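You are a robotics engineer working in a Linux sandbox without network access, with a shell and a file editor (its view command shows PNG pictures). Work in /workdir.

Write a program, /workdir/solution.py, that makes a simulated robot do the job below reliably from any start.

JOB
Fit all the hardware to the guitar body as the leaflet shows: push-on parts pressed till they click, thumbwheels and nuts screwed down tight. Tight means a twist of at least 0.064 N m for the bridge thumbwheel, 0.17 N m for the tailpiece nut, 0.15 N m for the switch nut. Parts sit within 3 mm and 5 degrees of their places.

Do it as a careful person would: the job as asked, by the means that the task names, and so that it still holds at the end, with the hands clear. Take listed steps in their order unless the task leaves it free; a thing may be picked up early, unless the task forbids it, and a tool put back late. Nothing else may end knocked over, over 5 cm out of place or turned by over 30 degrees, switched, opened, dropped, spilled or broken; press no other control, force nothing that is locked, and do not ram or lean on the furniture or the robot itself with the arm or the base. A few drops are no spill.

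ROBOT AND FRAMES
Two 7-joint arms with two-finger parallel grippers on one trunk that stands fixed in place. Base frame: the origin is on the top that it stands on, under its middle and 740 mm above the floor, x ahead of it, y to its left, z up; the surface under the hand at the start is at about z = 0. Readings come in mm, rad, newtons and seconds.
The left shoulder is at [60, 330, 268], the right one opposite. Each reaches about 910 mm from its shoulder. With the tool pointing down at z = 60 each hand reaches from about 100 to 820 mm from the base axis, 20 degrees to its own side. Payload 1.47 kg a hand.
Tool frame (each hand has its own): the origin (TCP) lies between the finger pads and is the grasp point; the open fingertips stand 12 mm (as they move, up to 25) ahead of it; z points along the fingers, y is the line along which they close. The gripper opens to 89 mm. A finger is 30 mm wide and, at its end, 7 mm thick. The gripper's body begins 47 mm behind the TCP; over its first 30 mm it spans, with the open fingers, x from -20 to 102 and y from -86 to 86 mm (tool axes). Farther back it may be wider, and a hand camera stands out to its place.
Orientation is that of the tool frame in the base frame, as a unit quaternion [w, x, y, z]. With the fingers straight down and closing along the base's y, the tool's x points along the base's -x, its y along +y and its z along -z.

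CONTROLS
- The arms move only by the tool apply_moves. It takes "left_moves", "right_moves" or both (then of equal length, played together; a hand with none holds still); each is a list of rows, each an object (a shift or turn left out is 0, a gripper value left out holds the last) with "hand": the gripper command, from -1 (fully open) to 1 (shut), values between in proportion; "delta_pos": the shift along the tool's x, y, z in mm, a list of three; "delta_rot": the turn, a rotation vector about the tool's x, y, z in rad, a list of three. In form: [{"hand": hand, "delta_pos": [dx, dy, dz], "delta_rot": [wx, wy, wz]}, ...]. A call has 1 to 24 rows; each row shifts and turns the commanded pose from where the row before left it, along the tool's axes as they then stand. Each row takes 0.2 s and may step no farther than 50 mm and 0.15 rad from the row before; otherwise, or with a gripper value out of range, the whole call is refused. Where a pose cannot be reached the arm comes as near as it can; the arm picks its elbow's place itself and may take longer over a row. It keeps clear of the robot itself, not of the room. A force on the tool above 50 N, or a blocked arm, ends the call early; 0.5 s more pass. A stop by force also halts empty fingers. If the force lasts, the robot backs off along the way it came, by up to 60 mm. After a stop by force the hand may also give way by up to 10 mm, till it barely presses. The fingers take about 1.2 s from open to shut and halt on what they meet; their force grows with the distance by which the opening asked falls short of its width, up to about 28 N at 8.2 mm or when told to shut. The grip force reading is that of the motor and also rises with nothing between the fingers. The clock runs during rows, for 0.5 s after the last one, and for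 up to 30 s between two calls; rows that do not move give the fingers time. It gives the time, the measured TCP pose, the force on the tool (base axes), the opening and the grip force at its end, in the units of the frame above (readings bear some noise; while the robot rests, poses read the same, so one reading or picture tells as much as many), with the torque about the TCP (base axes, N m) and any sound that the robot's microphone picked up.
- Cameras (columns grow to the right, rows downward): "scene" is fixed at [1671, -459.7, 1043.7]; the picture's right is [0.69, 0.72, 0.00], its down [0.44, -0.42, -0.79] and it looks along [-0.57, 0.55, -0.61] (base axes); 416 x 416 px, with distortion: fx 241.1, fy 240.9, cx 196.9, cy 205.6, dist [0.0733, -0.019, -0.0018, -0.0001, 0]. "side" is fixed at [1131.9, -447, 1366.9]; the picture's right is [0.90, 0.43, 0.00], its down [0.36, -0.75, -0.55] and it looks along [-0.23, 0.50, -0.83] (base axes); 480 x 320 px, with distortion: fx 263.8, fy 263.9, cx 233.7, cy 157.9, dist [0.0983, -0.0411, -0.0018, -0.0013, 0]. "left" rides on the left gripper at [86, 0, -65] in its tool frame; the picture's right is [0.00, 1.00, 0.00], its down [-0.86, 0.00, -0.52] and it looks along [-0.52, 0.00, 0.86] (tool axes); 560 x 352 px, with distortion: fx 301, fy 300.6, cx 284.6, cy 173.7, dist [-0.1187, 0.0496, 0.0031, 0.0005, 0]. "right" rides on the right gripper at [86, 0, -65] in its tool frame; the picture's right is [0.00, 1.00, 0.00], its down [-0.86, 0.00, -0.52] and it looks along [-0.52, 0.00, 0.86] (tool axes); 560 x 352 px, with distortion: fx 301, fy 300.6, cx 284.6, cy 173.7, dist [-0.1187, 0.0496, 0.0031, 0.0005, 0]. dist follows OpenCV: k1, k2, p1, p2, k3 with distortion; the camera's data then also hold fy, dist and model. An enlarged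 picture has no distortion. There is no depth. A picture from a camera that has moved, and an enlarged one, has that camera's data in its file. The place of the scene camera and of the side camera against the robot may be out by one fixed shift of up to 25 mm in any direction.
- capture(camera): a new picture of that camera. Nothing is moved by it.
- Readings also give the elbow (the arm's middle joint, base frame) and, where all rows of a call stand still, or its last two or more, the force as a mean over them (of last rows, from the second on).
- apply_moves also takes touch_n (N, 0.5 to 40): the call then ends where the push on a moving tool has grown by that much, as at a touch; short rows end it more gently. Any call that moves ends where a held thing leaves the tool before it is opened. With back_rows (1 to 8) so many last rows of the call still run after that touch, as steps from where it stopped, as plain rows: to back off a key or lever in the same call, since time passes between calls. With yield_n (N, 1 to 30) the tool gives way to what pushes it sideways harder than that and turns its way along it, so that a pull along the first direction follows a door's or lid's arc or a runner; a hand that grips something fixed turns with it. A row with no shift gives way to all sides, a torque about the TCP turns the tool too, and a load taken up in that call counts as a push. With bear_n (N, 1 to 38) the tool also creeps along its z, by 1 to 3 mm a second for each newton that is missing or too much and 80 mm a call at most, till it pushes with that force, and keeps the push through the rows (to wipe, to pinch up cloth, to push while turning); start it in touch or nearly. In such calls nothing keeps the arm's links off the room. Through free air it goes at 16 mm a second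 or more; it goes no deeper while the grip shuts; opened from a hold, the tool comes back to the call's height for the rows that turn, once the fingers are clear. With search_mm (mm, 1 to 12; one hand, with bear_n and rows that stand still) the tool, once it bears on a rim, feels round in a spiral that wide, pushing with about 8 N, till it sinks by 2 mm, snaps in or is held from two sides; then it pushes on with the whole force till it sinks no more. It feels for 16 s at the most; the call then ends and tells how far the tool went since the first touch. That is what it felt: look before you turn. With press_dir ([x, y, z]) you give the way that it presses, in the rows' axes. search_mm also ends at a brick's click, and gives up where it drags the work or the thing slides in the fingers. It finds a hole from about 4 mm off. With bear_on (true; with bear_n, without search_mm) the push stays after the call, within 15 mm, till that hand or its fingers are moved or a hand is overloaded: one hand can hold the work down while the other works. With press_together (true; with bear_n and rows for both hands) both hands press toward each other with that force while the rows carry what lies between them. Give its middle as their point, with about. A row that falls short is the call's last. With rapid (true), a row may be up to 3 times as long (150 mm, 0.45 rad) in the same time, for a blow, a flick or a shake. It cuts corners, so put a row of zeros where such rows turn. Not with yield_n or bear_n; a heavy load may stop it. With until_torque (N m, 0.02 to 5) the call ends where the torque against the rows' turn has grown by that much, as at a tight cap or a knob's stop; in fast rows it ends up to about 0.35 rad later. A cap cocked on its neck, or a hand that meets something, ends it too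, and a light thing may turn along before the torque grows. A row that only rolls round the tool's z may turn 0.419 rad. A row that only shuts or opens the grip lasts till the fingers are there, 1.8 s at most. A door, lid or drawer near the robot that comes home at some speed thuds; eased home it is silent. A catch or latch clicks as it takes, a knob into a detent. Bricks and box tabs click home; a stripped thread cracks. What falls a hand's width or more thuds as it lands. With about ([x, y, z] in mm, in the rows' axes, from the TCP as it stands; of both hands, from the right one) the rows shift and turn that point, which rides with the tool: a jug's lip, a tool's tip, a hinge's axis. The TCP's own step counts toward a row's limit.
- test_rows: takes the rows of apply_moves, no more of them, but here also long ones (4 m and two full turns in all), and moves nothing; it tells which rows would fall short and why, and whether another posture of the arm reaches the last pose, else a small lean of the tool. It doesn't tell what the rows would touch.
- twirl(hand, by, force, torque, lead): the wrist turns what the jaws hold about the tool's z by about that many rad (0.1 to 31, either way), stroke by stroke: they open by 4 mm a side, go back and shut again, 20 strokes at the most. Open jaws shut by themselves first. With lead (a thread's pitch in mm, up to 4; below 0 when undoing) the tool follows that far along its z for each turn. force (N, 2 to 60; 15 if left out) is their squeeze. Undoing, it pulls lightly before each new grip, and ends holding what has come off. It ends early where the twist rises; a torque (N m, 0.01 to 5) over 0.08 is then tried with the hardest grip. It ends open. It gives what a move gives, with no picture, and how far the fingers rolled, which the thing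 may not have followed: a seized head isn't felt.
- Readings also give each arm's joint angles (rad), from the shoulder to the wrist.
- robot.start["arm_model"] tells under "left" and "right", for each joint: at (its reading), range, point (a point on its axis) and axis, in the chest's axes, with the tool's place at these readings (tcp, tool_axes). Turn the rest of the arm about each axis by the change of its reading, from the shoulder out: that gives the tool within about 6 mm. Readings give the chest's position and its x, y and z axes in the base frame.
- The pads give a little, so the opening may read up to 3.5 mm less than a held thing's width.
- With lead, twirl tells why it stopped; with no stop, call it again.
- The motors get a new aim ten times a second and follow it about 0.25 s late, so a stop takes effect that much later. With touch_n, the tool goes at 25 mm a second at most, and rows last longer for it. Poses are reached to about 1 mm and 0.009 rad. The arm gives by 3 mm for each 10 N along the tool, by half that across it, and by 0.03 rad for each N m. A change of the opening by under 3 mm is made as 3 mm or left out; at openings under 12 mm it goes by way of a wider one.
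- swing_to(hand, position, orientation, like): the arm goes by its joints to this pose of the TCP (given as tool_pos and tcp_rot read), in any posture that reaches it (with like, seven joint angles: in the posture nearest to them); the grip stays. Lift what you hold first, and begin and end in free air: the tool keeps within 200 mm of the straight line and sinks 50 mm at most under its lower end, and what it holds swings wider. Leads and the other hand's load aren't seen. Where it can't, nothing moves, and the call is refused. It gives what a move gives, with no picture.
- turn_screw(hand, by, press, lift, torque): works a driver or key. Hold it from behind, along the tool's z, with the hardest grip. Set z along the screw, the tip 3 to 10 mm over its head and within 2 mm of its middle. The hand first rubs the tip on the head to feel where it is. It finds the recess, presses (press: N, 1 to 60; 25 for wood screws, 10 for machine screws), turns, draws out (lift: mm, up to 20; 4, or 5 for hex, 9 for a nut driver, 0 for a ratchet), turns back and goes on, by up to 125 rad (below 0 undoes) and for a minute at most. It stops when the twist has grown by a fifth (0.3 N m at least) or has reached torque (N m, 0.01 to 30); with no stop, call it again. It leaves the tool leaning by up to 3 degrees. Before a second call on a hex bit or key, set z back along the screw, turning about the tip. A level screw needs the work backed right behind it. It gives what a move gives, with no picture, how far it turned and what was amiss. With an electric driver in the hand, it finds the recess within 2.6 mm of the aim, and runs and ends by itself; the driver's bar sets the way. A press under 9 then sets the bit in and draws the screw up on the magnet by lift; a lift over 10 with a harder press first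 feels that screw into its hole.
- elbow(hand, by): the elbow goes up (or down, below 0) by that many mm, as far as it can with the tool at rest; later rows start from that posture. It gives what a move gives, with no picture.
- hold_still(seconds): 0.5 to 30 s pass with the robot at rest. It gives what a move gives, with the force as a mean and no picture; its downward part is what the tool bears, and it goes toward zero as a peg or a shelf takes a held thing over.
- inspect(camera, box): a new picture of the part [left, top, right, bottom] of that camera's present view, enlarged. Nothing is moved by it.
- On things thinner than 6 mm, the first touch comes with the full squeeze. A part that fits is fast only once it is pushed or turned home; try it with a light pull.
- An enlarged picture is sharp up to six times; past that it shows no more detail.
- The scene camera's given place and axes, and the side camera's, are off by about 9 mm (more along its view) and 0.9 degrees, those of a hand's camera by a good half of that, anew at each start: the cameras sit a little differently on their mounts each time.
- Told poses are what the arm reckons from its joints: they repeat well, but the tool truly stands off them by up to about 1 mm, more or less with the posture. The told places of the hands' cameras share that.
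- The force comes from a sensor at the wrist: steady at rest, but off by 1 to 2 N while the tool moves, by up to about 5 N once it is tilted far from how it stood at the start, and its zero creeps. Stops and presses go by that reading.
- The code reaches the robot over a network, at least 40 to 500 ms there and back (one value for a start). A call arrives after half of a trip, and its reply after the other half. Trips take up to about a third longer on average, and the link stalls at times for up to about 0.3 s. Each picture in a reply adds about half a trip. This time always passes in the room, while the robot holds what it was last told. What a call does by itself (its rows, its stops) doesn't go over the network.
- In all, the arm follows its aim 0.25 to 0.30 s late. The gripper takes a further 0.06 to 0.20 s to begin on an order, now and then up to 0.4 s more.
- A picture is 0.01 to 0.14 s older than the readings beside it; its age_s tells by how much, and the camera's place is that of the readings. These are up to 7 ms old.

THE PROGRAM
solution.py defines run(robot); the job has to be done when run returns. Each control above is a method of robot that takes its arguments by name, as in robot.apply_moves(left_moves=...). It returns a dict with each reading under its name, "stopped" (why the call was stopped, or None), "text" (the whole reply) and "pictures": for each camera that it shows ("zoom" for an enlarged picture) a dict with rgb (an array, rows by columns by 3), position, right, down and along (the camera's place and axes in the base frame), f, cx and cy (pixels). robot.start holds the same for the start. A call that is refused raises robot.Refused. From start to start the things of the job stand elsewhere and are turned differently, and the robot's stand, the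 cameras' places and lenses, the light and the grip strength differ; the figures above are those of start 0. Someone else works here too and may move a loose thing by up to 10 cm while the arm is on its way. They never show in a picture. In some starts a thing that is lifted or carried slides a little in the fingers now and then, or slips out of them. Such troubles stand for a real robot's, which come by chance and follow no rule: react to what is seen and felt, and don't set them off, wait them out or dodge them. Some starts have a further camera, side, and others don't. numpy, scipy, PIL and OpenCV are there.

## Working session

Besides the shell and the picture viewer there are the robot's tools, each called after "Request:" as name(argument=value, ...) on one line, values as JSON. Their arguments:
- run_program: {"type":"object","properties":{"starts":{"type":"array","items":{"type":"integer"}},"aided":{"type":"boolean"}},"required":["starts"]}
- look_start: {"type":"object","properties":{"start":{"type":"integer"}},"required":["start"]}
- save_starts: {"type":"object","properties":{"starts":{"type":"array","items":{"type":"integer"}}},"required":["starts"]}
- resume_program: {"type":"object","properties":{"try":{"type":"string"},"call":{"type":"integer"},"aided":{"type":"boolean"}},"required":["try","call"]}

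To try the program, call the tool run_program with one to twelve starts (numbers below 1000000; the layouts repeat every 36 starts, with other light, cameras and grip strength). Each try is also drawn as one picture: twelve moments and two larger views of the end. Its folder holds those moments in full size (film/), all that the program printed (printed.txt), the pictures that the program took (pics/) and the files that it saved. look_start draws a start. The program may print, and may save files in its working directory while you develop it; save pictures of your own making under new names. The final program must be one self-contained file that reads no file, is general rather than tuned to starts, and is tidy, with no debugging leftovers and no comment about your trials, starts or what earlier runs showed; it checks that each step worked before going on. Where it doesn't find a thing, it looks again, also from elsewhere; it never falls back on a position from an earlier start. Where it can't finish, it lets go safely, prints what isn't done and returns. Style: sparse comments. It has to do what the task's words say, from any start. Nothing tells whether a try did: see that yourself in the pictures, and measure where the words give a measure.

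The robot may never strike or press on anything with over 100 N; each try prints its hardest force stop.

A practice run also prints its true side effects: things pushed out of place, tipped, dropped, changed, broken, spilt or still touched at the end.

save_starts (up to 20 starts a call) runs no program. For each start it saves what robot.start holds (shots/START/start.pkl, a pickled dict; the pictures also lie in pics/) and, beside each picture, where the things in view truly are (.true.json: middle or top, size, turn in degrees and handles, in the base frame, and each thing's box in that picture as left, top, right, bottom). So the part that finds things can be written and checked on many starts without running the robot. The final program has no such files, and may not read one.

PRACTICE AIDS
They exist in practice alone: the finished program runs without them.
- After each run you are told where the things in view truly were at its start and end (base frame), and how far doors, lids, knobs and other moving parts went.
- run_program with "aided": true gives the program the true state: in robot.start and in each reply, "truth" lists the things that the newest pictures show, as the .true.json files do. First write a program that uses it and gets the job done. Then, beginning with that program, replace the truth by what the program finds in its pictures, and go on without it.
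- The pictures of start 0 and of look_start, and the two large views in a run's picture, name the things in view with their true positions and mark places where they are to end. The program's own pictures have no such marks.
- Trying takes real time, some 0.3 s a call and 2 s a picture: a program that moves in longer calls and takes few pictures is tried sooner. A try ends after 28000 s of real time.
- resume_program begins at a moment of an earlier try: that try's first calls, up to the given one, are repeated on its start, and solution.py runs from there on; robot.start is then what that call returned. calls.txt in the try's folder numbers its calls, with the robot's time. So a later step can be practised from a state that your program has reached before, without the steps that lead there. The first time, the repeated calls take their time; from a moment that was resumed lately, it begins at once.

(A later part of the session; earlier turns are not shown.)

```bash
cd /workdir; cat src/50_job.py
```

```text
# ---------------------------------------------------------------- the job

RELAY, STRIP = (-10, 80), (21, 0)  # bare places on the guitar's top where a part can be set down
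CLEAR = 88  # the height that clears everything on the guitar
ALL_ROLLS = (0, math.pi / 2)
PROBES = raised(np.r_[[[0, 0]], circle(1.2, n=6)[[0, 3, 1, 4, 2, 5]], circle(2.3, n=9)], 0)


class Lost(Exception):
    pass


def grip_at(at, yaw, width, pitch=0.):
    """The tool's pose that has the fingertips at that point; their lower corner, if it is pitched."""
    R = down(yaw, pitch)
    return Pose(at - R @ [-15.5 * np.sign(pitch), 0, tip_depth(width)], R)


def lying_frame(kind, pose):
    """A level frame under a part that lies on its side, with x along its length."""
    along, middle = (pose.R[:, 0], kind.base / 2 * Z) if kind.period else (pose.R[:, 2], kind.middle)
    return flat(*pose(middle)[:2], kind.bottom(pose), heading(along))


def corner_grip(pose):
    """Takes the lying switch tip by the corner of the pads, so that pitching the hand stands it up."""
    return lying_frame(TIP, pose) @ grip_at([10, 0, 0.3], math.pi, TIP.width, -0.38)


def grips(kind, pose):
    """The width to close on, and the ways to take the part as it lies, each with a cost."""
    if kind is GUARD:
        return kind.width, [(0, pose @ grip_at([20, -5.7, kind.hold], math.pi, kind.width, 0.3))]
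    frame, width, hold = pose, kind.width, kind.hold
    if not upright(pose):
        frame = lying_frame(kind, pose)
        width, hold = (kind.base, kind.width - 4) if kind.period else (kind.width, 2)
    yaws = np.arange(0, 6.2, math.pi / 12 if is_round(kind, pose) else math.pi)
    offsets = np.array([0, 1, -1, 2, -2]) * (11 if kind.period else 5.5)
    return width, [((x / offsets[-1]) ** 2 * 0.6, frame @ grip_at(turn(yaw * Z) @ [x, 0, hold], yaw, width))
                   for yaw in yaws for x in offsets]


def clutter(view, kind, pose, width):
    """A measure of what else shows where the fingers of a grip would come down."""
    chart = Chart(view, pose(kind.middle), kind.radius + 45, pose(kind.middle)[2])
    own = cv2.fillConvexPoly(np.zeros(chart.edges.shape, np.uint8),
                             cv2.convexHull(chart.cast(pose(kind.points)).round().astype(np.int32)), 1)
    foreign = (chart.edges > 0.45) & (cv2.dilate(own, np.ones((5, 5))) == 0)
    points, strength = chart.grid[foreign], (chart.edges[foreign] - 0.45) / 0.5

    def measure(grip):
        x, y = np.abs((points - grip([0, 0, 20])) @ turn(heading(grip.R[:, 1]) * Z))[:, [1, 0]].T
        under = ((20 - x) / 4).clip(0, 1) * ((width / 2 + 21 - y) / 9).clip(0, 1) * (y > width / 2 - 2)
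        return (strength * under).sum() / 40

    return measure


class Job:
    def __init__(self, robot):
        self.robot = robot
        self.hands = Hand(robot, 'right'), Hand(robot, 'left')
        self.guitar, self.fitted, self.doubts = None, [], []
        self.tiles, self.emptied, self.shunned, self.hint = [], [], [], None

    def use(self, hand):
        for other in self.hands:
            if other is not hand:
                other.park()
        return hand

    def hand_for(self, point, then=None):
        """The hand that reaches the point best; if both do, the one that reaches `then` best."""
        able = [hand for hand in self.hands if hand.reaches(point) and point[1] * hand.side > -140]
        goal = then if then is not None and able else point
        return self.use(min(able or self.hands, key=lambda hand: distance(hand.shoulder, goal)))

    # ---- looking

    def begin(self):
        for hand in self.hands:
            hand.park()
        for hand in self.hands:
            for attempt in range(3):
                if attempt or self.guitar is None:
                    self.guitar = rough_guitar([View(self.robot.capture(camera='scene')['pictures']['scene'])])
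                guitar = calibrate(self.use(hand), self.guitar(TOP * Z))
                if guitar:
                    self.guitar = guitar
                    break
            else:
                raise Lost('the guitar body was not found')
            self.survey(hand)

    def survey(self, hand):
        for x in (410, 600):
            station = np.array([x, 360 * hand.side, 4.])
            self.use(hand).travel(hand.facing(station, down(math.pi, 0.45), 400))
            self.scan(hand, station)

    def scan(self, hand, station):
        for centre in station + np.outer([-105, 105], Y):
            view = hand.zoom(centre + raised(oblong(250, 300), 0), 3)
            self.tiles += [(view, centre + [x, y, 0]) for x in (-55, 55) for y in (-105, 0, 105)]

    def survey_all(self):
        self.tiles, self.emptied = [], []
        for hand in self.hands:
            self.survey(hand)
        self.find_guitar(hand)
        for v in (55, -55):
            self.scan(hand, self.guitar([-10, v, TOP]))

    def find_guitar(self, hand):
        for yaw in (0, -0.7, 0.7):
            centre = self.guitar(TOP * Z)
            self.use(hand).travel(hand.facing(centre, down(math.pi + yaw, 0.45), 400))
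            view = self.covered(hand.look(), hand, [])
            pose, support = align(GUITAR, [view], rough_guitar([view]), [15, 15, 0, 0, 0, 5], (24, 16, 10, 6, 3))
            note('find guitar', pose.p, round(support, 2))
            if support > 0.45:
                self.guitar = pose
                return
        raise Lost('the guitar body is not to be seen')

    def covered(self, view, hand, seats):
        view.covers = view.covers + [(self.guitar @ seat.pose, seat.kind.planes, 1.5) for seat in seats]
        if hand.load:
            view.covers.append((hand.pose @ hand.held, hand.load.planes, 2.5))
        return view

    def sight_guitar(self, hand, views, seats):
        """The guitar's pose as this arm reckons it from where it stands, or None if it isn't where it was."""
        views = [self.covered(copy.copy(view), hand, seats) for view in views]
        pose, _ = align(GUITAR, views[:1], self.guitar, [5, 5, 0, 0, 0, 2], (24, 12, 6))
        pose, support = align(GUITAR, views, pose, [2, 2, 0.3, 0, 0, 1], (8, 4, 3))
        note('guitar', pose.p, round(math.degrees(heading(pose.R[:, 0])), 2), 'support', round(support, 2))
        if support > 0.5:
            self.guitar = flat(*pose.p[:2], 0, heading(pose.R[:, 0]))
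            return pose

    def sight_load(self, hand, view):
        """Checks how the part sits in the fingers."""
        kind, axes = hand.load, hand.pose.R
        pose, spin = hand.pose @ hand.held, 2 * (kind is GUARD)
        firm, support = align(kind.shape, [view], pose, [0.25, 0.3, 0.25, 0, 0.3, spin], axes=axes)
        slid, better = max((align(kind.shape, [view], pose.nudged(np.r_[axes @ [x, 0, z], axes @ [0, pitch, 0]]),
                                  [4, 0.3, 4, 0, 8, spin], (20, 10, 5, 3), axes)
                            for x, z in ((0, 0), (0, 5), (5, 0), (-5, 0)) for pitch in (0, 20, -20)), key=lambda f: f[1])
        note('held', *[x for q, s in ((firm, support), (slid, better)) for x in ((q.p - pose.p) @ axes, turn_vector(q.R @ pose.R.T) @ axes, round(s, 2))])
        moved = apart(slid, firm) > 5 and better > support + 0.04
        hand.held = hand.pose.inverse() @ (slid if moved else firm)
        if max(support, better) < 0.4:
            raise Trouble(f'the {kind.name} does not sit well in the fingers')

    def free(self, point):
        """Whether a loose part may be at this point."""
        local = self.guitar.inverse()(point)
        return (point[0] < 720 and abs(point[1]) < 600 and (point[0] > 320 or abs(point[1]) > 230)
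                and all(distance(local[:2], seat.pose.p[:2]) > 9 for seat in self.fitted))

    def leads(self, kind, rolls):
        """Places to look at, best first, each with how far around it to look."""
        if self.hint is not None:
            hint, self.hint = self.hint, None
            yield hint, 25, ALL_ROLLS
            yield hint, 100, ALL_ROLLS
        found = [(merit, pose(kind.middle) - kind.middle) for view, centre in self.tiles
                 for merit, pose in candidates(kind, view, centre, 58, rolls)]
        passed = list(self.emptied)
        for merit, spot in sorted(found, key=lambda f: -f[0]):
            if merit < 0.35 or len(passed) >= len(self.emptied) + 4:
                return
            if self.free(spot) and all(distance(spot[:2], other[:2]) > 15 for other in passed):
                passed.append(spot)
                note('lead', kind.name, spot, round(merit, 2))
                yield spot, 25, rolls

    def find(self, seat):
        for sweep in range(3):
            if sweep:
                self.survey_all()
            rolls = ALL_ROLLS if sweep or seat.kind in (TIP, BRIDGE) else (0,)
            for spot, radius, rolls in self.leads(seat.kind, rolls):
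                found = self.examine(seat, spot, radius, rolls)
                if found:
                    return found
        raise Lost(f'no loose {seat.kind.name} is to be seen')

    def examine(self, seat, spot, radius, rolls):
        """Looks at the spot from above and from a slant; gives the hand, the part's pose and the view from above."""
        kind = seat.kind
        hand = self.hand_for(spot, self.guitar(seat.pose.p))
        hand.travel(hand.facing(spot, down(hand.azimuth(spot) + math.pi, 0.45), 260 + 1.2 * max(0, 420 - spot[0])))
        above = hand.zoom(spot + raised(circle(kind.radius + radius + 15), 0), 0)
        guesses = [(merit, pose) for merit, pose in candidates(kind, above, spot, radius, rolls) if self.free(pose.p)]
        note('above', [(round(m, 2), p(kind.middle).round()) for m, p in guesses[:3]])
        if not guesses or guesses[0][0] < 0.2:
            return None
        guess = guesses[0][1]
        width, grip = self.choose_grip(hand, kind, guess, above)
        hand.open_to(width + 10)
        hand.travel(hand.eased(Pose([*guess(kind.middle)[:2], CLEAR + 26], down(heading(grip.R[:, 1]) - math.pi / 2))))
        pose = identify(kind, [above, hand.zoom(guess(kind.middle) + raised(circle(kind.radius + 15), 0), 0)], guess)
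        return pose and (hand, pose, above)

    # ---- handling

    def choose_grip(self, hand, kind, pose, view):
        width, ways = grips(kind, pose)
        bare = any(distance(pose(kind.middle), self.guitar([*spot, TOP + 7])) < 22 for spot in (RELAY, STRIP))
        if bare and kind is TIP and not upright(pose):
            ways.append((-3, corner_grip(pose)))
        crowding = clutter(view, kind, pose, width)

        def cost(way):
            own, grip = way
            onward = 0 if upright(pose) else self.stand(hand, kind, pose, grip.inverse() @ pose)[0]
            failed = sum(math.exp(-(apart(grip, other) / 25) ** 2) for other in self.shunned)
            return own + (0 if bare else crowding(grip)) + hand.strain(grip) + onward * (own >= 0) + 2 * failed

        best = min(ways, key=cost)
        note('grip', 'own', round(best[0], 2), 'crowd', round(crowding(best[1]), 2), 'strain', round(hand.strain(best[1]), 2), 'roll', round(hand.roll(best[1]), 2))
        return width, best[1]

    def pick(self, hand, kind, pose, view):
        width, grip = self.choose_grip(hand, kind, pose, view)
        self.hint = pose(kind.middle) - kind.middle
        self.shunned.append(grip)
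        hand.open_to(width + 9)
        hand.glide(Pose([*grip.p[:2], max(hand.pose.p[2], grip.p[2] + 30)], grip.R))
        hand.go(grip.shifted(22 * Z))
        if hand.feel(grip, 3):
            hand.bear(0)
            hand.rise(0.5 + tip_depth(width) - tip_depth(hand.width))
        if hand.pose.p[2] - grip.p[2] > 4 + max(0, -kind.hold):
            raise Trouble(f'something is in the way of the fingers at the {kind.name}')
        hand.shut()
        if not -4.5 < hand.width - width < 5:
            raise Trouble(f'the {kind.name} was not gripped')
        reached = grip @ Pose(grip.inverse()(hand.pose.p) * [1, 0, 1])
        hand.load, hand.span, hand.held = kind, hand.width, reached.inverse() @ pose
        self.shunned.pop()
        self.emptied += [] if self.on_guitar(pose.p) else [self.hint]
        # An off-centre grip means a neighbour on the other side, which may overhang the part.
        offset = (grip.p - pose(kind.middle)) * [1, 1, 0]
        if is_round(kind, pose) and np.linalg.norm(offset) > 3 and pose.p[2] < 12:
            hand.go(hand.pose.shifted(7 * unit(offset) + Z), step=4)

    def on_guitar(self, point):
        return cv2.pointPolygonTest(BODY.astype(np.float32), self.guitar.inverse()(point)[:2].tolist(), False) > 0

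    def carry(self, hand, goal):
        """Lifts the part clear and takes it to above the tool's pose `goal`."""
        def above(tool):
            return tool.shifted((CLEAR - hand.load.bottom(tool @ hand.held)) * Z)

        swings = np.linalg.norm(hand.pose.R[2] - goal.R[2]) > 0.5
        hand.glide(above(hand.pose).shifted(20 * swings * Z))
        hand.glide(above(goal).shifted(20 * swings * Z))
        if swings:
            hand.glide(above(goal))
        if abs(hand.width - hand.span) > 4:
            raise Trouble(f'the {hand.load.name} slipped from the fingers')

    def stand(self, hand, kind, pose, held):
        """The best way to set a part down on the guitar's top, as its cost and the tool's pose.

        One that lies on its side is tipped till it will fall on its foot, or else turned for a better grip."""
        side = np.sign(pose.R[2, 1])
        yaws = np.arange(0, 6.2, math.pi if kind.period else math.pi / 12)
        if upright(pose):
            ways = [(0, flat(*RELAY, TOP, yaw)) for yaw in yaws]
        elif kind.period:
            ways = [(0, flat(*STRIP, TOP, yaw + math.pi / 2) @ kind.resting(0.7 * side)) for yaw in yaws]
        else:
            ways = [(0, flat(*RELAY, TOP, yaw) @ kind.resting(0.55 * side)) for yaw in yaws if kind is not TIP]
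            for yaw in yaws:
                rest = flat(*RELAY, TOP, yaw) @ kind.resting(math.pi / 2 * side)
                ways.append((2 * (kind is not TIP) + hand.strain(corner_grip(self.guitar @ rest)), rest))
        tools = [(cost, self.guitar @ rest @ held.inverse()) for cost, rest in ways]
        return min(((cost + hand.strain(tool) + 9 * (tool.R[2, 0] < -0.5), tool) for cost, tool in tools), key=lambda t: t[0])

    def set_down(self, hand):
        kind, pose = hand.load, hand.pose @ hand.held
        self.carry(hand, self.stand(hand, kind, pose, hand.held)[1])
        if not self.sight_guitar(hand, [hand.look()], self.fitted):
            self.find_guitar(hand)
        tool = self.stand(hand, kind, pose, hand.held)[1]
        if apart(hand.pose, Pose([*tool.p[:2], hand.pose.p[2]], tool.R)) > 8:
            self.carry(hand, tool)
        hand.go(tool.shifted(12 * Z))
        hand.feel(tool.shifted(-3 * Z))
        hand.bear(0.5)
        note('set down', kind.bottom(hand.pose @ hand.held))
        self.hint = np.r_[(hand.pose @ hand.held)(kind.middle)[:2], TOP]
        self.release(hand)
        hand.go(hand.pose.shifted(-22 * hand.pose.R[:, 2] * (kind.period > 0 and not upright(pose))), step=4)
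        hand.rise(CLEAR + 35 - hand.pose.p[2])

    def release(self, hand):
        hand.open_to(hand.width + 7)
        hand.load = None

    def placing(self, hand, seat):
        """The seat's pose in the guitar's frame, turned as suits the hand."""
        back = hand.held.inverse()
        spots = [seat.pose @ flat(0, 0, 0, yaw) for yaw in np.arange(0, 6.2, seat.kind.period or math.pi / 12)]
        return min(spots, key=lambda spot: hand.strain(self.guitar @ spot @ back))

    def can_fit(self, hand, seat):
        tool = self.guitar @ self.placing(hand, seat) @ hand.held.inverse()
        lean, slack = {TIP: (1.35, 10), GUARD: (0.6, 45)}.get(seat.kind, (0.3, 5))
        return -tool.R[2, 2] > math.cos(lean) and hand.stretch(tool) < REACH + slack

    def fetch(self, seat):
        """Gets the part into a hand that can fit it, by way of the guitar's top if need be."""
        for _ in range(4):
            hand, pose, view = self.find(seat)
            self.pick(hand, seat.kind, pose, view)
            if self.can_fit(hand, seat):
                return hand
            self.set_down(hand)
        raise Trouble(f'no grip on the {seat.kind.name} suits its place')

    # ---- fitting

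    def insert(self, hand, seat):
        """Puts the held part onto its post; gives the seat's pose as this arm reckons it."""
        kind, spot, guitar = seat.kind, self.placing(hand, seat), self.guitar

        def tool(z):
            return guitar @ spot.shifted((z - seat.home) * Z) @ hand.held.inverse()

        def proud():
            return kind.bottom(hand.pose @ hand.held) - guitar.p[2] - seat.rests

        for _ in range(4):
            self.carry(hand, tool(CLEAR))
            views = [hand.look(), hand.zoom(np.r_[(hand.pose @ hand.held)(kind.points), (guitar @ spot)(kind.points)], 10)]
            self.sight_load(hand, views[1])
            if not self.can_fit(hand, seat):
                raise Trouble(f'the {kind.name} has turned in the fingers')
            guitar = self.sight_guitar(hand, views, self.fitted)
            if not guitar:
                self.find_guitar(hand)
                guitar = self.guitar
            if apart(hand.pose, tool(CLEAR)) > 15:
                continue
            hand.heard = False
            hand.go(tool(seat.meets + 9))
            for offset in PROBES:
                hand.go(hand.pose.shifted((seat.meets + 2 - seat.rests - proud()).clip(0) * Z), tool(seat.meets + 3).shifted(offset))
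                hand.feel(tool(seat.home - 2).shifted(offset))
                note('probe', offset[:2], 'off', (hand.pose.p - tool(0).p)[:2] @ turn(heading(hand.pose.R[:, 1]) * Z - math.pi / 2 * Z)[:2, :2] * [-1, 1], 'proud', round(proud(), 1))
                before = math.inf
                while 1.5 < proud() < before - 1 and not hand.heard:
                    before = proud()
                    hand.bear(6)
                    if 1.5 < proud() < before - 1:
                        hand.bear(0)
                        hand.feel(hand.pose.shifted((seat.home - 2 - seat.rests - proud()) * Z))
                    note('  eased', round(proud(), 1))
                hand.bear(0)
                if abs(hand.width - hand.span) > 4:
                    raise Trouble(f'the {kind.name} slipped from the fingers')
                if proud() < 2 or hand.heard:
                    return guitar @ spot
        raise Trouble(f'the {kind.name} does not go onto its post')

    def screw(self, hand, seat, place, proud):
        """Turns the part down till the twist is reached."""
        kind = seat.kind
        yaw = min(np.arange(0, 6.2, 0.1), key=lambda yaw: hand.strain(Pose(place.p, down(yaw))) + apart(hand.pose, Pose(hand.pose.p, down(yaw))) / 200)
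        grip = grip_at(place.p + (proud + kind.hold) * Z, yaw, kind.width)
        hand.open_to(kind.width + 7)
        hand.glide(grip.shifted(max(0, hand.pose.p[2] - grip.p[2]) * Z))
        hand.feel(grip, 3)
        hand.shut()
        if abs(hand.width - kind.width) > 4:
            return False
        hand.bear(4)
        left = 2 * math.pi * (proud + 2.5)
        while left > 1:
            reply = self.robot.twirl(hand=hand.name, by=min(left, 25), force=20, torque=seat.torque, lead=1)
            stopped = hand.read(reply)
            if stopped:
                return 'torque' in stopped
            left -= max(1, reply['fingers rolled'])
        return False

    def press(self, hand, seat, place, proud):
        """Pushes the part home with the fingertips, till it clicks if it is one that does."""
        kind = seat.kind
        gap = {RING: 42, WASHER: 17}.get(kind, 0)
        yaws = heading(place.R[:, 0]) + np.arange(0, 6.2, math.pi if kind.period else math.pi / 12)
        tool = min((grip_at(place(kind.height * Z), yaw, gap) for yaw in yaws), key=hand.strain)
        hand.glide(tool.shifted(max(proud + 15, hand.pose.p[2] - tool.p[2]) * Z))
        hand.open_to(gap)
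        hand.go(tool.shifted((proud + 5) * Z))
        if not hand.feel(tool.shifted(-4 * Z)):
            return False
        for force in (13, 23, 33, 42) if seat.clicks else (9,):
            hand.bear(force)
            if hand.heard:
                break
        note('pressed', force, 'heard', hand.heard, 'proud', round(hand.pose.p[2] - tool.p[2], 1))
        hand.bear(0)
        return hand.heard or not seat.clicks

    def withdraw(self, hand, seat):
        hand.rise(max(CLEAR + 26, seat.rests + seat.kind.height + 50) - hand.pose.p[2])

    def check(self, hand, seat):
        """The seat's pose and how far the part stands proud of it, as seen; None if the part isn't there."""
        self.withdraw(hand, seat)
        hand.open_to(60)
        view = hand.look()
        guitar = self.sight_guitar(hand, [view], self.fitted + [seat])
        if not guitar:
            self.find_guitar(hand)
            guitar, view = self.guitar, hand.zoom((self.guitar @ seat.pose)(seat.kind.points), 20)
        place = guitar @ seat.pose
        if seat.kind is RING:
            self.covered(view, hand, [s for s in self.fitted if s.kind is not RING])
        pose, support = max((align(seat.kind.shape, [view], place.shifted(z * Z), [0.1, 0.1, 3, 0, 0, 0], (6, 3))
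                             for z in (0, 4, 8)), key=lambda f: f[1])
        note('check', 'proud', (pose.p - place.p), 'support', round(support, 2), 'colour', round(seat.kind.likeness([view], pose), 2))
        return (place, pose.p[2] - place.p[2]) if support > 0.45 else None

    def fit_part(self, seat):
        hand = self.fetch(seat)
        place = self.insert(hand, seat)
        proud, heard = seat.kind.bottom(hand.pose @ hand.held) - place.p[2], hand.heard
        self.release(hand)
        self.hint = np.r_[place.p[:2], TOP]
        for _ in range(3):
            if seat.torque:
                fast = self.screw(hand, seat, place, max(0, proud))
            else:
                self.withdraw(hand, seat)
                hand = self.use(hand) if hand.reaches(place.p) else self.approach(place)
                hand.heard = heard
                fast = self.press(hand, seat, place, max(0, proud))
                heard = hand.heard
            seen = self.check(hand, seat)
            if not seen and not (fast and (seat.torque or seat.clicks)):
                raise Trouble(f'the {seat.kind.name} is not on its place')
            place, proud = seen or (place, 0)
            if fast and proud < 2.5:
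                break
        else:
            self.doubts.append(f'the {seat.kind.name} may not be fully home')
        self.fitted.append(seat)
        self.hint, self.shunned = None, []

    def approach(self, place):
        hand = self.hand_for(place.p)
        hand.travel(Pose([*place.p[:2], CLEAR + 26], down(hand.azimuth(place.p) + math.pi)))
        return hand

    def recover(self):
        """Leaves both hands empty and clear."""
        for hand in self.hands:
            if hand.load and abs(hand.width - hand.span) < 4:
                try:
                    self.set_down(hand)
                except Trouble as trouble:
                    note('trouble in recovery', trouble)
            if hand.load:
                point = (hand.pose @ hand.held).p
                self.hint, hand.load = np.r_[point[:2], TOP if self.on_guitar(point) else 4], None
            if hand.pose.p[2] < CLEAR + 26:
                hand.open_to(hand.width + 7)
                hand.rise(CLEAR + 26 - hand.pose.p[2])

    def work(self, seats):
        self.begin()
        for seat in seats:
            note('==', seat.kind.name, seat.pose.p)
            for _ in range(6):
                try:
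                    self.fit_part(seat)
                    break
                except Trouble as trouble:
                    print(f'Trying again: {trouble}.')
                    self.recover()
            else:
                raise Lost(f'the {seat.kind.name} could not be fitted')
```

```bash
cd /workdir; cat src/10_vision.py src/20_hand.py
```

```text
import copy
import math

import cv2
import numpy as np
from scipy import ndimage
from scipy.interpolate import CubicSpline
from scipy.optimize import least_squares
from scipy.spatial import ConvexHull
from scipy.spatial.transform import Rotation

X, Y, Z = np.eye(3)


# ---------------------------------------------------------------- geometry

def turn(vector):
    return cv2.Rodrigues(np.asarray(vector, float))[0]


def turn_vector(R):
    return Rotation.from_matrix(R).as_rotvec()


def unit(v):
    v = np.asarray(v, float)
    return v / np.maximum(np.linalg.norm(v, axis=-1, keepdims=True), 1e-9)


def wrap(angle, period=2 * math.pi):
    return (angle + period / 2) % period - period / 2


def heading(v):
    return math.atan2(v[1], v[0])


def distance(a, b):
    return float(np.linalg.norm(np.subtract(a, b)))


class Pose:
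    def __init__(self, p=(0, 0, 0), R=np.eye(3)):
        self.p, self.R = np.array(p, float), np.array(R, float)

    def __call__(self, points):
        return np.asarray(points, float) @ self.R.T + self.p

    def __matmul__(self, other):
        return Pose(self(other.p), self.R @ other.R)

    def inverse(self):
        return Pose(-self.p @ self.R, self.R.T)

    def shifted(self, by):
        return Pose(self.p + by, self.R)

    def nudged(self, x):
        """Shifted by x[:3] mm and turned by x[3:] hundredths of a radian."""
        return Pose(self.p + x[:3], turn(np.asarray(x[3:6]) / 100) @ self.R)


def flat(x, y, z=0., yaw=0.):
    return Pose([x, y, z], turn(yaw * Z))


def circle(r, at=(0, 0), n=28):
    a = np.arange(n) * 2 * math.pi / n
    return np.c_[np.cos(a), np.sin(a)] * r + at


def oblong(w, h, r=0., at=(0, 0)):
    corners = np.array([[1, 1], [-1, 1], [-1, -1], [1, -1]]) * [w / 2 - r, h / 2 - r]
    if not r:
        return corners + at
    a = np.linspace(0, math.pi / 2, 6) + np.arange(4)[:, None] * math.pi / 2
    points = (corners[:, None] + r * np.stack([np.cos(a), np.sin(a)], -1)).reshape(-1, 2)
    return points[np.linalg.norm(points - np.roll(points, 1, 0), axis=1) > 1e-6] + at


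def curve(knots, n, closed=True):
    knots = np.reshape(knots, (-1, 2)).astype(float)
    if closed:
        knots = np.r_[knots, knots[:1]]
    s = np.r_[0, np.cumsum(np.linalg.norm(np.diff(knots, axis=0), axis=1))]
    spline = CubicSpline(s, knots, bc_type='periodic' if closed else 'natural')
    return spline(np.linspace(0, s[-1], n, endpoint=not closed))


def raised(outline, z):
    return np.c_[outline, np.full(len(outline), float(z))]


def prism(outline, low, high):
    return np.r_[raised(outline, low), raised(outline, high)]


def lathe(*profile, at=(0, 0)):
    return np.concatenate([raised(circle(r, at), z) for r, z in profile])


def faces(points):
    return np.unique(ConvexHull(points).equations.round(6), axis=0)


def hidden(points, eye, planes, margin=-0.05):
    """Whether the convex body with these planes stands between the points and the eye."""
    start = points @ planes[:, :3].T + planes[:, 3] - margin
    slope = (eye - points) @ planes[:, :3].T
    t = -start / np.where(np.abs(slope) < 1e-9, 1e-9, slope)
    return np.where(slope < 0, t, 0).max(1).clip(0) < np.where(slope >= 0, t, 1).min(1).clip(None, 1)


class Shape:
    """The edges of convex solids and of lines drawn on faces, as points with tangents."""

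    def __init__(self, solids=(), loops=(), rims=(), step=1.5, keep=None):
        self.planes, edges = [], []
        for points in solids:
            hull = ConvexHull(points)
            normal = hull.equations[:, :3]
            self.planes.append(faces(points))
            for i, corners in enumerate(hull.simplices):
                for k, j in enumerate(hull.neighbors[i]):
                    bend = normal[i] @ normal[j]
                    if j > i and bend < 0.9999:
                        edges.append((*points[np.delete(corners, k)], normal[i], normal[j], bend < 0.87, 1))
        for loop in loops:
            normal = unit(np.cross(loop - loop[0], np.roll(loop, -1, 0) - loop[0]).sum(0))
            weight = 2 if np.ptp(loop, axis=0).max() < 20 else 1
            edges += [(a, b, normal, normal, True, weight) for a, b in zip(loop, np.roll(loop, -1, 0))]
        for rim in rims:
            edges += [(a, b, Z, unit(np.cross(b - a, Z)), False, 1) for a, b in zip(rim, rim[1:])]
        rows = []
        for a, b, n1, n2, sharp, weight in edges:
            length = distance(a, b)
            n = max(1, round(length / step))
            for s in (np.arange(n) + 0.5) / n:
                rows.append(np.r_[a + s * (b - a), (b - a) / length, n1, n2, sharp, weight * min(1, length / step)])
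        rows = np.array([r for r in rows if keep is None or keep(r[:3])])
        self.P, self.T, self.N1, self.N2 = np.split(rows[:, :12], 4, axis=1)
        self.sharp, self.weight = rows[:, 12] > 0, rows[:, 13]

    def visible(self, eye):
        f1, f2 = (((eye - self.P) * n).sum(1) > 0 for n in (self.N1, self.N2))
        index = np.flatnonzero(np.where(self.sharp, f1 | f2, f1 ^ f2))
        for planes in self.planes:
            index = index[~hidden(self.P[index], eye, planes)]
        return index


# ---------------------------------------------------------------- pictures

class View:
    """A picture; `mount` is the camera's true pose in the frame that the robot tells for it."""

    def __init__(self, picture, mount=Pose(), covers=(), white=1.):
        u, _, vt = np.linalg.svd(np.array([picture[k] for k in ('right', 'down', 'along')], float).T)
        self.told = Pose(picture['position'], u @ vt)
        self.camera = self.told @ mount
        self.rgb = cv2.GaussianBlur((picture['rgb'] / white).astype(np.float32), (0, 0), 0.8)
        self.f = np.array([picture['f'], picture.get('fy', picture['f'])])
        self.c = np.array([picture['cx'], picture['cy']])
        self.k = np.array(picture.get('dist', np.zeros(5)), float)
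        self.size = np.array(self.rgb.shape[1::-1])
        self.grey = np.median(self.rgb[::4, ::4].mean(2))
        self.covers = list(covers)

    def project(self, points, camera=None):
        camera = camera or self.camera
        d = (np.asarray(points, float) - camera.p) @ camera.R
        xy = d[..., :2] / np.maximum(d[..., 2:], 1.)
        if self.k.any():
            x, y = np.moveaxis(xy.clip(-2, 2), -1, 0)
            k1, k2, p1, p2, k3 = self.k
            r2 = x * x + y * y
            g = 1 + r2 * (k1 + r2 * (k2 + r2 * k3))
            xy = np.stack([x * g + 2 * p1 * x * y + p2 * (r2 + 2 * x * x),
                           y * g + p1 * (r2 + 2 * y * y) + 2 * p2 * x * y], -1)
        return xy * self.f + self.c

    def on_level(self, uv, z):
        uv = np.asarray(uv, float)
        K = np.array([[self.f[0], 0, self.c[0]], [0, self.f[1], self.c[1]], [0, 0, 1]])
        xy = cv2.undistortPoints(uv.reshape(-1, 1, 2), K, self.k).reshape(uv.shape)
        ray = np.concatenate([xy, np.ones_like(xy[..., :1])], -1) @ np.linalg.inv(self.camera.R)
        return self.camera.p + ray * (z - self.camera.p[2]) / ray[..., 2:]

    def pixels(self, uv, image=None):
        image = self.rgb if image is None else image
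        grid = np.asarray(uv, np.float32).reshape(len(uv), -1, 2)
        values = cv2.remap(image, grid, None, cv2.INTER_LINEAR, borderMode=cv2.BORDER_REPLICATE)
        return values.reshape(np.shape(uv)[:-1] + image.shape[2:])

    def colours(self, points):
        return self.pixels(self.project(points))

    def shows(self, points, border=3):
        uv = self.project(points)
        ok = ((uv > border) & (uv < self.size - 1 - border)).all(-1)
        for pose, planes, margin in self.covers:
            back = pose.inverse()
            ok[ok] = ~hidden(back(points[ok]), back(self.camera.p), planes, margin)
        return ok

    def scale(self, point):
        """Pixels to the millimetre at that point."""
        return self.f[0] / max(20., (point - self.camera.p) @ self.camera.R[:, 2])


def edge_peaks(view, uv, normal, reach):
    """Offsets and strengths of the colour edges that cross each normal within `reach` pixels."""
    steps = np.arange(-reach - 2, reach + 3)
    along = normal[:, ::-1] * [1, -1]
    line = uv[:, None] + steps[:, None] * normal[:, None]
    profile = sum(view.pixels(line + s * along[:, None]) for s in (-1.5, 0, 1.5)) / 3
    g = np.linalg.norm(profile[:, 2:] - profile[:, :-2], axis=2) / np.sqrt(profile[:, 1:-1].mean(2) / 100 + 0.25)
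    a, b, c = g[:, :-2], g[:, 1:-1], g[:, 2:]
    peak = (b > a) & (b >= c)
    offset = steps[2:-2] + np.where(peak, 0.5 * (a - c) / np.minimum(a - 2 * b + c, -1e-6), 0)
    return offset, peak * b ** 2 / (b ** 2 + 64) * np.sqrt(b / (b.max(1, keepdims=True) + 1e-6))


def fit(sights, x0, spread, reaches):
    """Moves the parameters x till modelled edges lie on the pictures' edges.

    A sight is (view, shape, place), where place(x) gives the poses of the shape and of the
    camera. Returns x and, for each sight, the share of its edges that the picture bears out."""
    x, free = np.array(x0, float), np.flatnonzero(spread)
    prior = 1 / np.asarray(spread, float)[free] ** 2
    support = np.zeros(len(sights))
    for reach in reaches:
        blocks = []
        for number, (view, shape, place) in enumerate(sights):
            pose, view.camera = place(x)
            index = shape.visible(pose.inverse()(view.camera.p))
            index = index[view.shows(pose(shape.P[index]))]
            if len(index) < 5:
                continue
            P = shape.P[index]
            uv = view.project(pose(P))
            normal = unit(view.project(pose(P + 0.1 * shape.T[index])) - uv)[:, ::-1] * [1, -1]
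            J = np.zeros((len(P), len(free)))
            for column, i in enumerate(free):
                moved, camera = place(x + 0.01 * (np.arange(len(x)) == i))
                J[:, column] = ((view.project(moved(P), camera) - uv) * normal).sum(1) / 0.01
            blocks.append((J, *edge_peaks(view, uv, normal, reach), shape.weight[index], np.full(len(P), number)))
        if not blocks:
            break
        J, offset, strength, weight, owner = (np.concatenate(b) for b in zip(*blocks))
        dx = np.zeros(len(free))
        for sigma in np.geomspace(reach / 2, max(0.8, reach / 6), 6):
            w = strength * np.exp(-0.5 * ((offset - (J @ dx)[:, None]) / sigma) ** 2)
            total = w.sum(1)
            target = (w * offset).sum(1) / (total + 1e-12)
            w = weight * total / (total + 0.15) / (sigma ** 2 + 1)
            dx = np.linalg.solve(J.T @ (w[:, None] * J) + np.diag(prior),
                                 J.T @ (w * target) - prior * (x - x0)[free])
        x[free] += dx
        borne = (strength * np.exp(-0.5 * ((offset - (J @ dx)[:, None]) / 1.5) ** 2)).max(1)
        support = np.bincount(owner, weight * borne, len(sights)) / (np.bincount(owner, weight, len(sights)) + 1)
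    for view, _, place in sights:
        view.camera = place(x)[1]
    return x, support


def align(shape, views, pose, spread, reaches=(12, 6, 3), axes=np.eye(3)):
    """The pose near the given one that suits the views best, and the support for it.

    `spread` tells how far it may shift along the axes and turn about them."""
    def moved(x):
        return pose.nudged(np.r_[axes @ x[:3], axes @ x[3:]])

    x, support = fit([(v, shape, lambda x, camera=v.camera: (moved(x), camera)) for v in views], np.zeros(6), spread, reaches)
    return moved(x), float(support.mean())


# ---------------------------------------------------------------- hands

DOWN = np.diag([-1., 1., -1.])
CAMERA = Pose([86, 0, -65], np.array([[0, 1, 0], [-.8565, 0, -.5162], [-.5162, 0, .8565]]).T)
BULK = np.array([[x, y, z] for x, y, z in ((-20, 86, -47), (60, 86, -47), (115, 25, -70), (0, 60, -250), (-50, 0, -250))
                 for y in (y, -y)])
GIVE = np.array([[0.45, 0, 0.25], [0, 0.4, 0], [0.25, 0, 0.77]])  # mm / N: outward, across, up
REACH, CRUISE = 595, 165


class Trouble(Exception):
    pass


def down(yaw, pitch=0.):
    """Fingers down, the camera on the side opposite to `yaw`; `pitch` raises the camera."""
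    return turn(yaw * Z) @ turn(pitch * Y) @ DOWN


def tip_depth(width):
    """How far the fingertips stand ahead of the TCP at this opening."""
    return float(np.interp(width, [0, 12, 24, 35, 45, 56, 67, 78, 89],
                           [24, 24.6, 24.7, 24.2, 23.3, 21.6, 19.1, 16, 12]))


def finger_ends(width):
    """The edges of the pads and shells at the ends of both fingers, in the tool's frame."""
    end = tip_depth(width)
    layers = [(oblong(29, 100, 2.4, (0, end - 50.7)), (0, 2)), (oblong(31, 100, 2.2, (0, end - 50)), (2, 7))]
    return Shape([np.array([[x, side * (width / 2 + y), z] for x, z in outline for y in span])
                  for side in (1, -1) for outline, span in layers], step=0.7, keep=lambda p: p[2] > end - 14)


def finger(side, width):
    """The faces of a body round one whole finger, in the tool's frame."""
    return faces([[x, side * (width / 2 + y), tip_depth(width) - back] for x in (15.5, -15.5)
                  for y, back in ((0, 0), (7, 0), (14, 12), (0, 70), (22, 70))])


class Hand:
    def __init__(self, robot, name):
        self.robot, self.name = robot, name
        self.side = 1 if name == 'left' else -1
        self.model = {k: np.array(v) for k, v in robot.start['arm_model'][name].items()}
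        self.chest = Pose(robot.start['chest position'], np.array(robot.start['chest axes']).T)
        self.shoulder = self.chest(self.model['point'][0])
        self.mount, self.white, self.heard = Pose(), np.ones(3), False
        self.load, self.held, self.span, self.zero = None, Pose(), 0., np.zeros(3)
        self.read(robot.start)
        self.lens = self.look()

    def read(self, reply):
        w, x, y, z = reply[self.name + '_tcp_rot']
        self.pose = Pose(reply[self.name + '_tool_pos'], Rotation.from_quat([x, y, z, w]).as_matrix())
        self.force = np.array(reply[self.name + '_wrist_force'])
        self.joints = np.array(reply[self.name + '_joint angles'])
        self.width = reply[self.name + '_grip_width']
        self.heard |= 'snap' in reply['text'] or 'click' in reply['text']
        return reply['stopped']

    def azimuth(self, point):
        return heading(np.subtract(point, self.shoulder))

    def roll(self, pose):
        """The wrist's angle from the middle of its range, for a tool that points roughly down."""
        return wrap(heading(pose.R[:, 0] + np.cross(Z, pose.R[:, 1])) - self.azimuth(pose.p))

    def stretch(self, pose):
        """The distance from the shoulder to the wrist joint."""
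        d = (pose([0, 0, -247]) - self.shoulder) @ pose.R
        return math.hypot(d[2], math.hypot(d[0], d[1]) - 76)

    def reaches(self, point):
        return self.stretch(Pose([*point[:2], 90], DOWN)) < REACH

    def strain(self, pose):
        """How awkward the pose is for the wrist and the elbow, and how near to the leaflet's stand."""
        roll = abs(self.roll(pose))
        x, y, z = pose(BULK).T
        stand = np.minimum(345 - 0.36 * z - x, 280 - np.abs(y + 20)).clip(0).max()
        return 0.05 * roll ** 2 + 30 * max(0, roll - 2.6) + max(0, self.stretch(pose) - REACH) / 10 + stand / 20

    def eased(self, pose):
        """The pose, drawn toward the shoulder as far as a bent elbow needs."""
        while self.stretch(pose) > REACH:
            pose = pose.shifted(5 * unit(self.shoulder - pose([0, 0, -247])))
        return pose

    def posture(self, pose):
        """Joint angles that reach the pose with the elbow up, and by how many mm they miss it."""
        m = self.model

        def error(q):
            tool = Pose(m['tcp'], m['tool_axes'].T)
            for i in reversed(range(7)):
                R = turn(unit(m['axis'][i]) * (q[i] - m['at'][i]))
                tool = Pose(m['point'][i] - R @ m['point'][i], R) @ tool
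            tool = self.chest @ tool
            return np.r_[tool.p - pose.p, 200 * turn_vector(tool.R @ pose.R.T), 3 * q[2], q[4]]

        low, high = m['range'].T + [[0.1], [-0.1]]
        best = min((least_squares(error, [-self.azimuth(pose.p), 0, 0, 1.8, 0, 1.3, q], bounds=(low, high), max_nfev=40)
                    for q in (-2, 0, 2)), key=lambda s: s.cost)
        return best.x.tolist(), np.linalg.norm(best.fun[:6])

    def rows(self, rows, **options):
        return self.read(self.robot.apply_moves(**{self.name + '_moves': rows}, **options))

    def go(self, *poses, step=40., **options):
        """Straight through the poses; returns why it stopped short, if it did."""
        rows, last = [], self.pose
        for pose in poses:
            spin = turn_vector(last.R.T @ pose.R)
            n = max(1, math.ceil(distance(pose.p, last.p) / step), math.ceil(np.linalg.norm(spin) / 0.145))
            for i in range(n):
                shift = (pose.p - last.p) @ last.R @ turn(spin * i / n) / n
                rows.append({'delta_pos': shift.tolist(), 'delta_rot': (spin / n).tolist()})
            last = pose
        for i in range(0, len(rows), 24):
            stopped = self.rows(rows[i:i + 24], **options)
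            if stopped:
                return stopped

    def rise(self, by, **options):
        return self.go(self.pose.shifted(by * Z), **options)

    def glide(self, goal):
        """Straight to the pose, with the wrist turning the way that keeps it within its range."""
        start = self.pose
        spin = self.roll(goal) + self.azimuth(goal.p) - self.roll(start) - self.azimuth(start.p)
        lean = turn_vector(turn(-spin * Z) @ goal.R @ start.R.T)
        n = max(1, math.ceil(distance(goal.p, start.p) / 39), math.ceil(math.hypot(spin, np.linalg.norm(lean)) / 0.135))
        stopped = self.go(*(Pose(start.p + s * (goal.p - start.p), turn(s * spin * Z) @ turn(s * lean) @ start.R)
                            for s in np.arange(1, n + 1) / n))
        if stopped or apart(self.pose, goal) > 12:
            raise Trouble(f'the {self.name} hand was stopped on its way ({stopped})')

    def feel(self, goal, step=1.5):
        """Gently to the pose, or as far as a touch; returns whether it touched."""
        self.zero = self.force
        return self.go(goal, step=step, touch_n=4)

    def bear(self, force):
        """Pushes straight down with that force: the arm gives sideways too, and would drag the work."""
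        axes = turn(self.azimuth(self.pose.p) * Z)
        for _ in range(4):
            excess = self.force - self.zero - force * Z
            if np.linalg.norm(excess) < 2:
                return
            shift = 0.85 * axes @ GIVE @ axes.T @ excess
            n = math.ceil(np.linalg.norm(shift) / 3)
            self.rows([{'delta_pos': (shift @ self.pose.R / n).tolist()}] * n + [{}])

    def travel(self, goal):
        """Up, across by the joints, and down."""
        if distance(self.pose.p[:2], goal.p[:2]) > 60 or apart(Pose(goal.p, self.pose.R), goal) > 40:
            if self.pose.p[2] < CRUISE - 5:
                self.rise(CRUISE - self.pose.p[2])
            self.swing(Pose([*goal.p[:2], max(goal.p[2], CRUISE)], goal.R))
        if apart(self.pose, goal) > 2:
            self.go(goal)
        if apart(self.pose, goal) > 5:
            raise Trouble(f'the {self.name} hand was stopped on its way')

    def swing(self, goal):
        x, y, z, w = Rotation.from_matrix(goal.R).as_quat().tolist()
        try:
            self.read(self.robot.swing_to(hand=self.name, position=goal.p.tolist(), orientation=[w, x, y, z],
                                          like=self.posture(goal)[0]))
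        except self.robot.Refused:
            raise Trouble(f'the {self.name} hand finds no way to {goal.p.round()}')

    def open_to(self, width):
        self.rows([{'hand': float(np.clip(1 - width / 44.5, -1, 1))}])

    def shut(self):
        self.rows([{'hand': 1.}])

    def view(self, picture):
        return View(picture, self.mount, [(self.pose, finger(side, self.width), 1.5) for side in (1, -1)], self.white)

    def look(self):
        return self.view(self.robot.capture(camera=self.name)['pictures'][self.name])

    def zoom(self, points, margin=6.):
        """An enlarged picture of the points, with that many mm of room around them."""
        lens = self.lens
        lens.camera = self.pose @ CAMERA @ self.mount
        points = np.reshape(points, (-1, 3))
        uv = lens.project(points)
        low, high = uv.min(0), uv.max(0)
        scale = lens.scale(points.mean(0))
        half = (high - low) / 2 + margin * scale
        half = np.clip((half / lens.size).max(), scale / 8, None).clip(1 / 12, 0.49) * lens.size
        centre = np.clip((low + high) / 2, half, lens.size - half)
        box = np.r_[centre - half, centre + half].round().astype(int).tolist()
        return self.view(self.robot.inspect(camera=self.name, box=box)['pictures']['zoom'])

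    def park(self):
        spot = Pose([380, 430 * self.side, 260], down(math.pi + 0.3 * self.side))
        if apart(self.pose, spot) > 20:
            self.travel(spot)

    def facing(self, point, R, away):
        """The tool's pose that has the point in the middle of the picture, that far away."""
        return self.eased(Pose(point - R @ CAMERA([0, -0.1 * away, away]), R))


def apart(a, b):
    return distance(a.p, b.p) + 100 * np.linalg.norm(turn_vector(a.R.T @ b.R))
```

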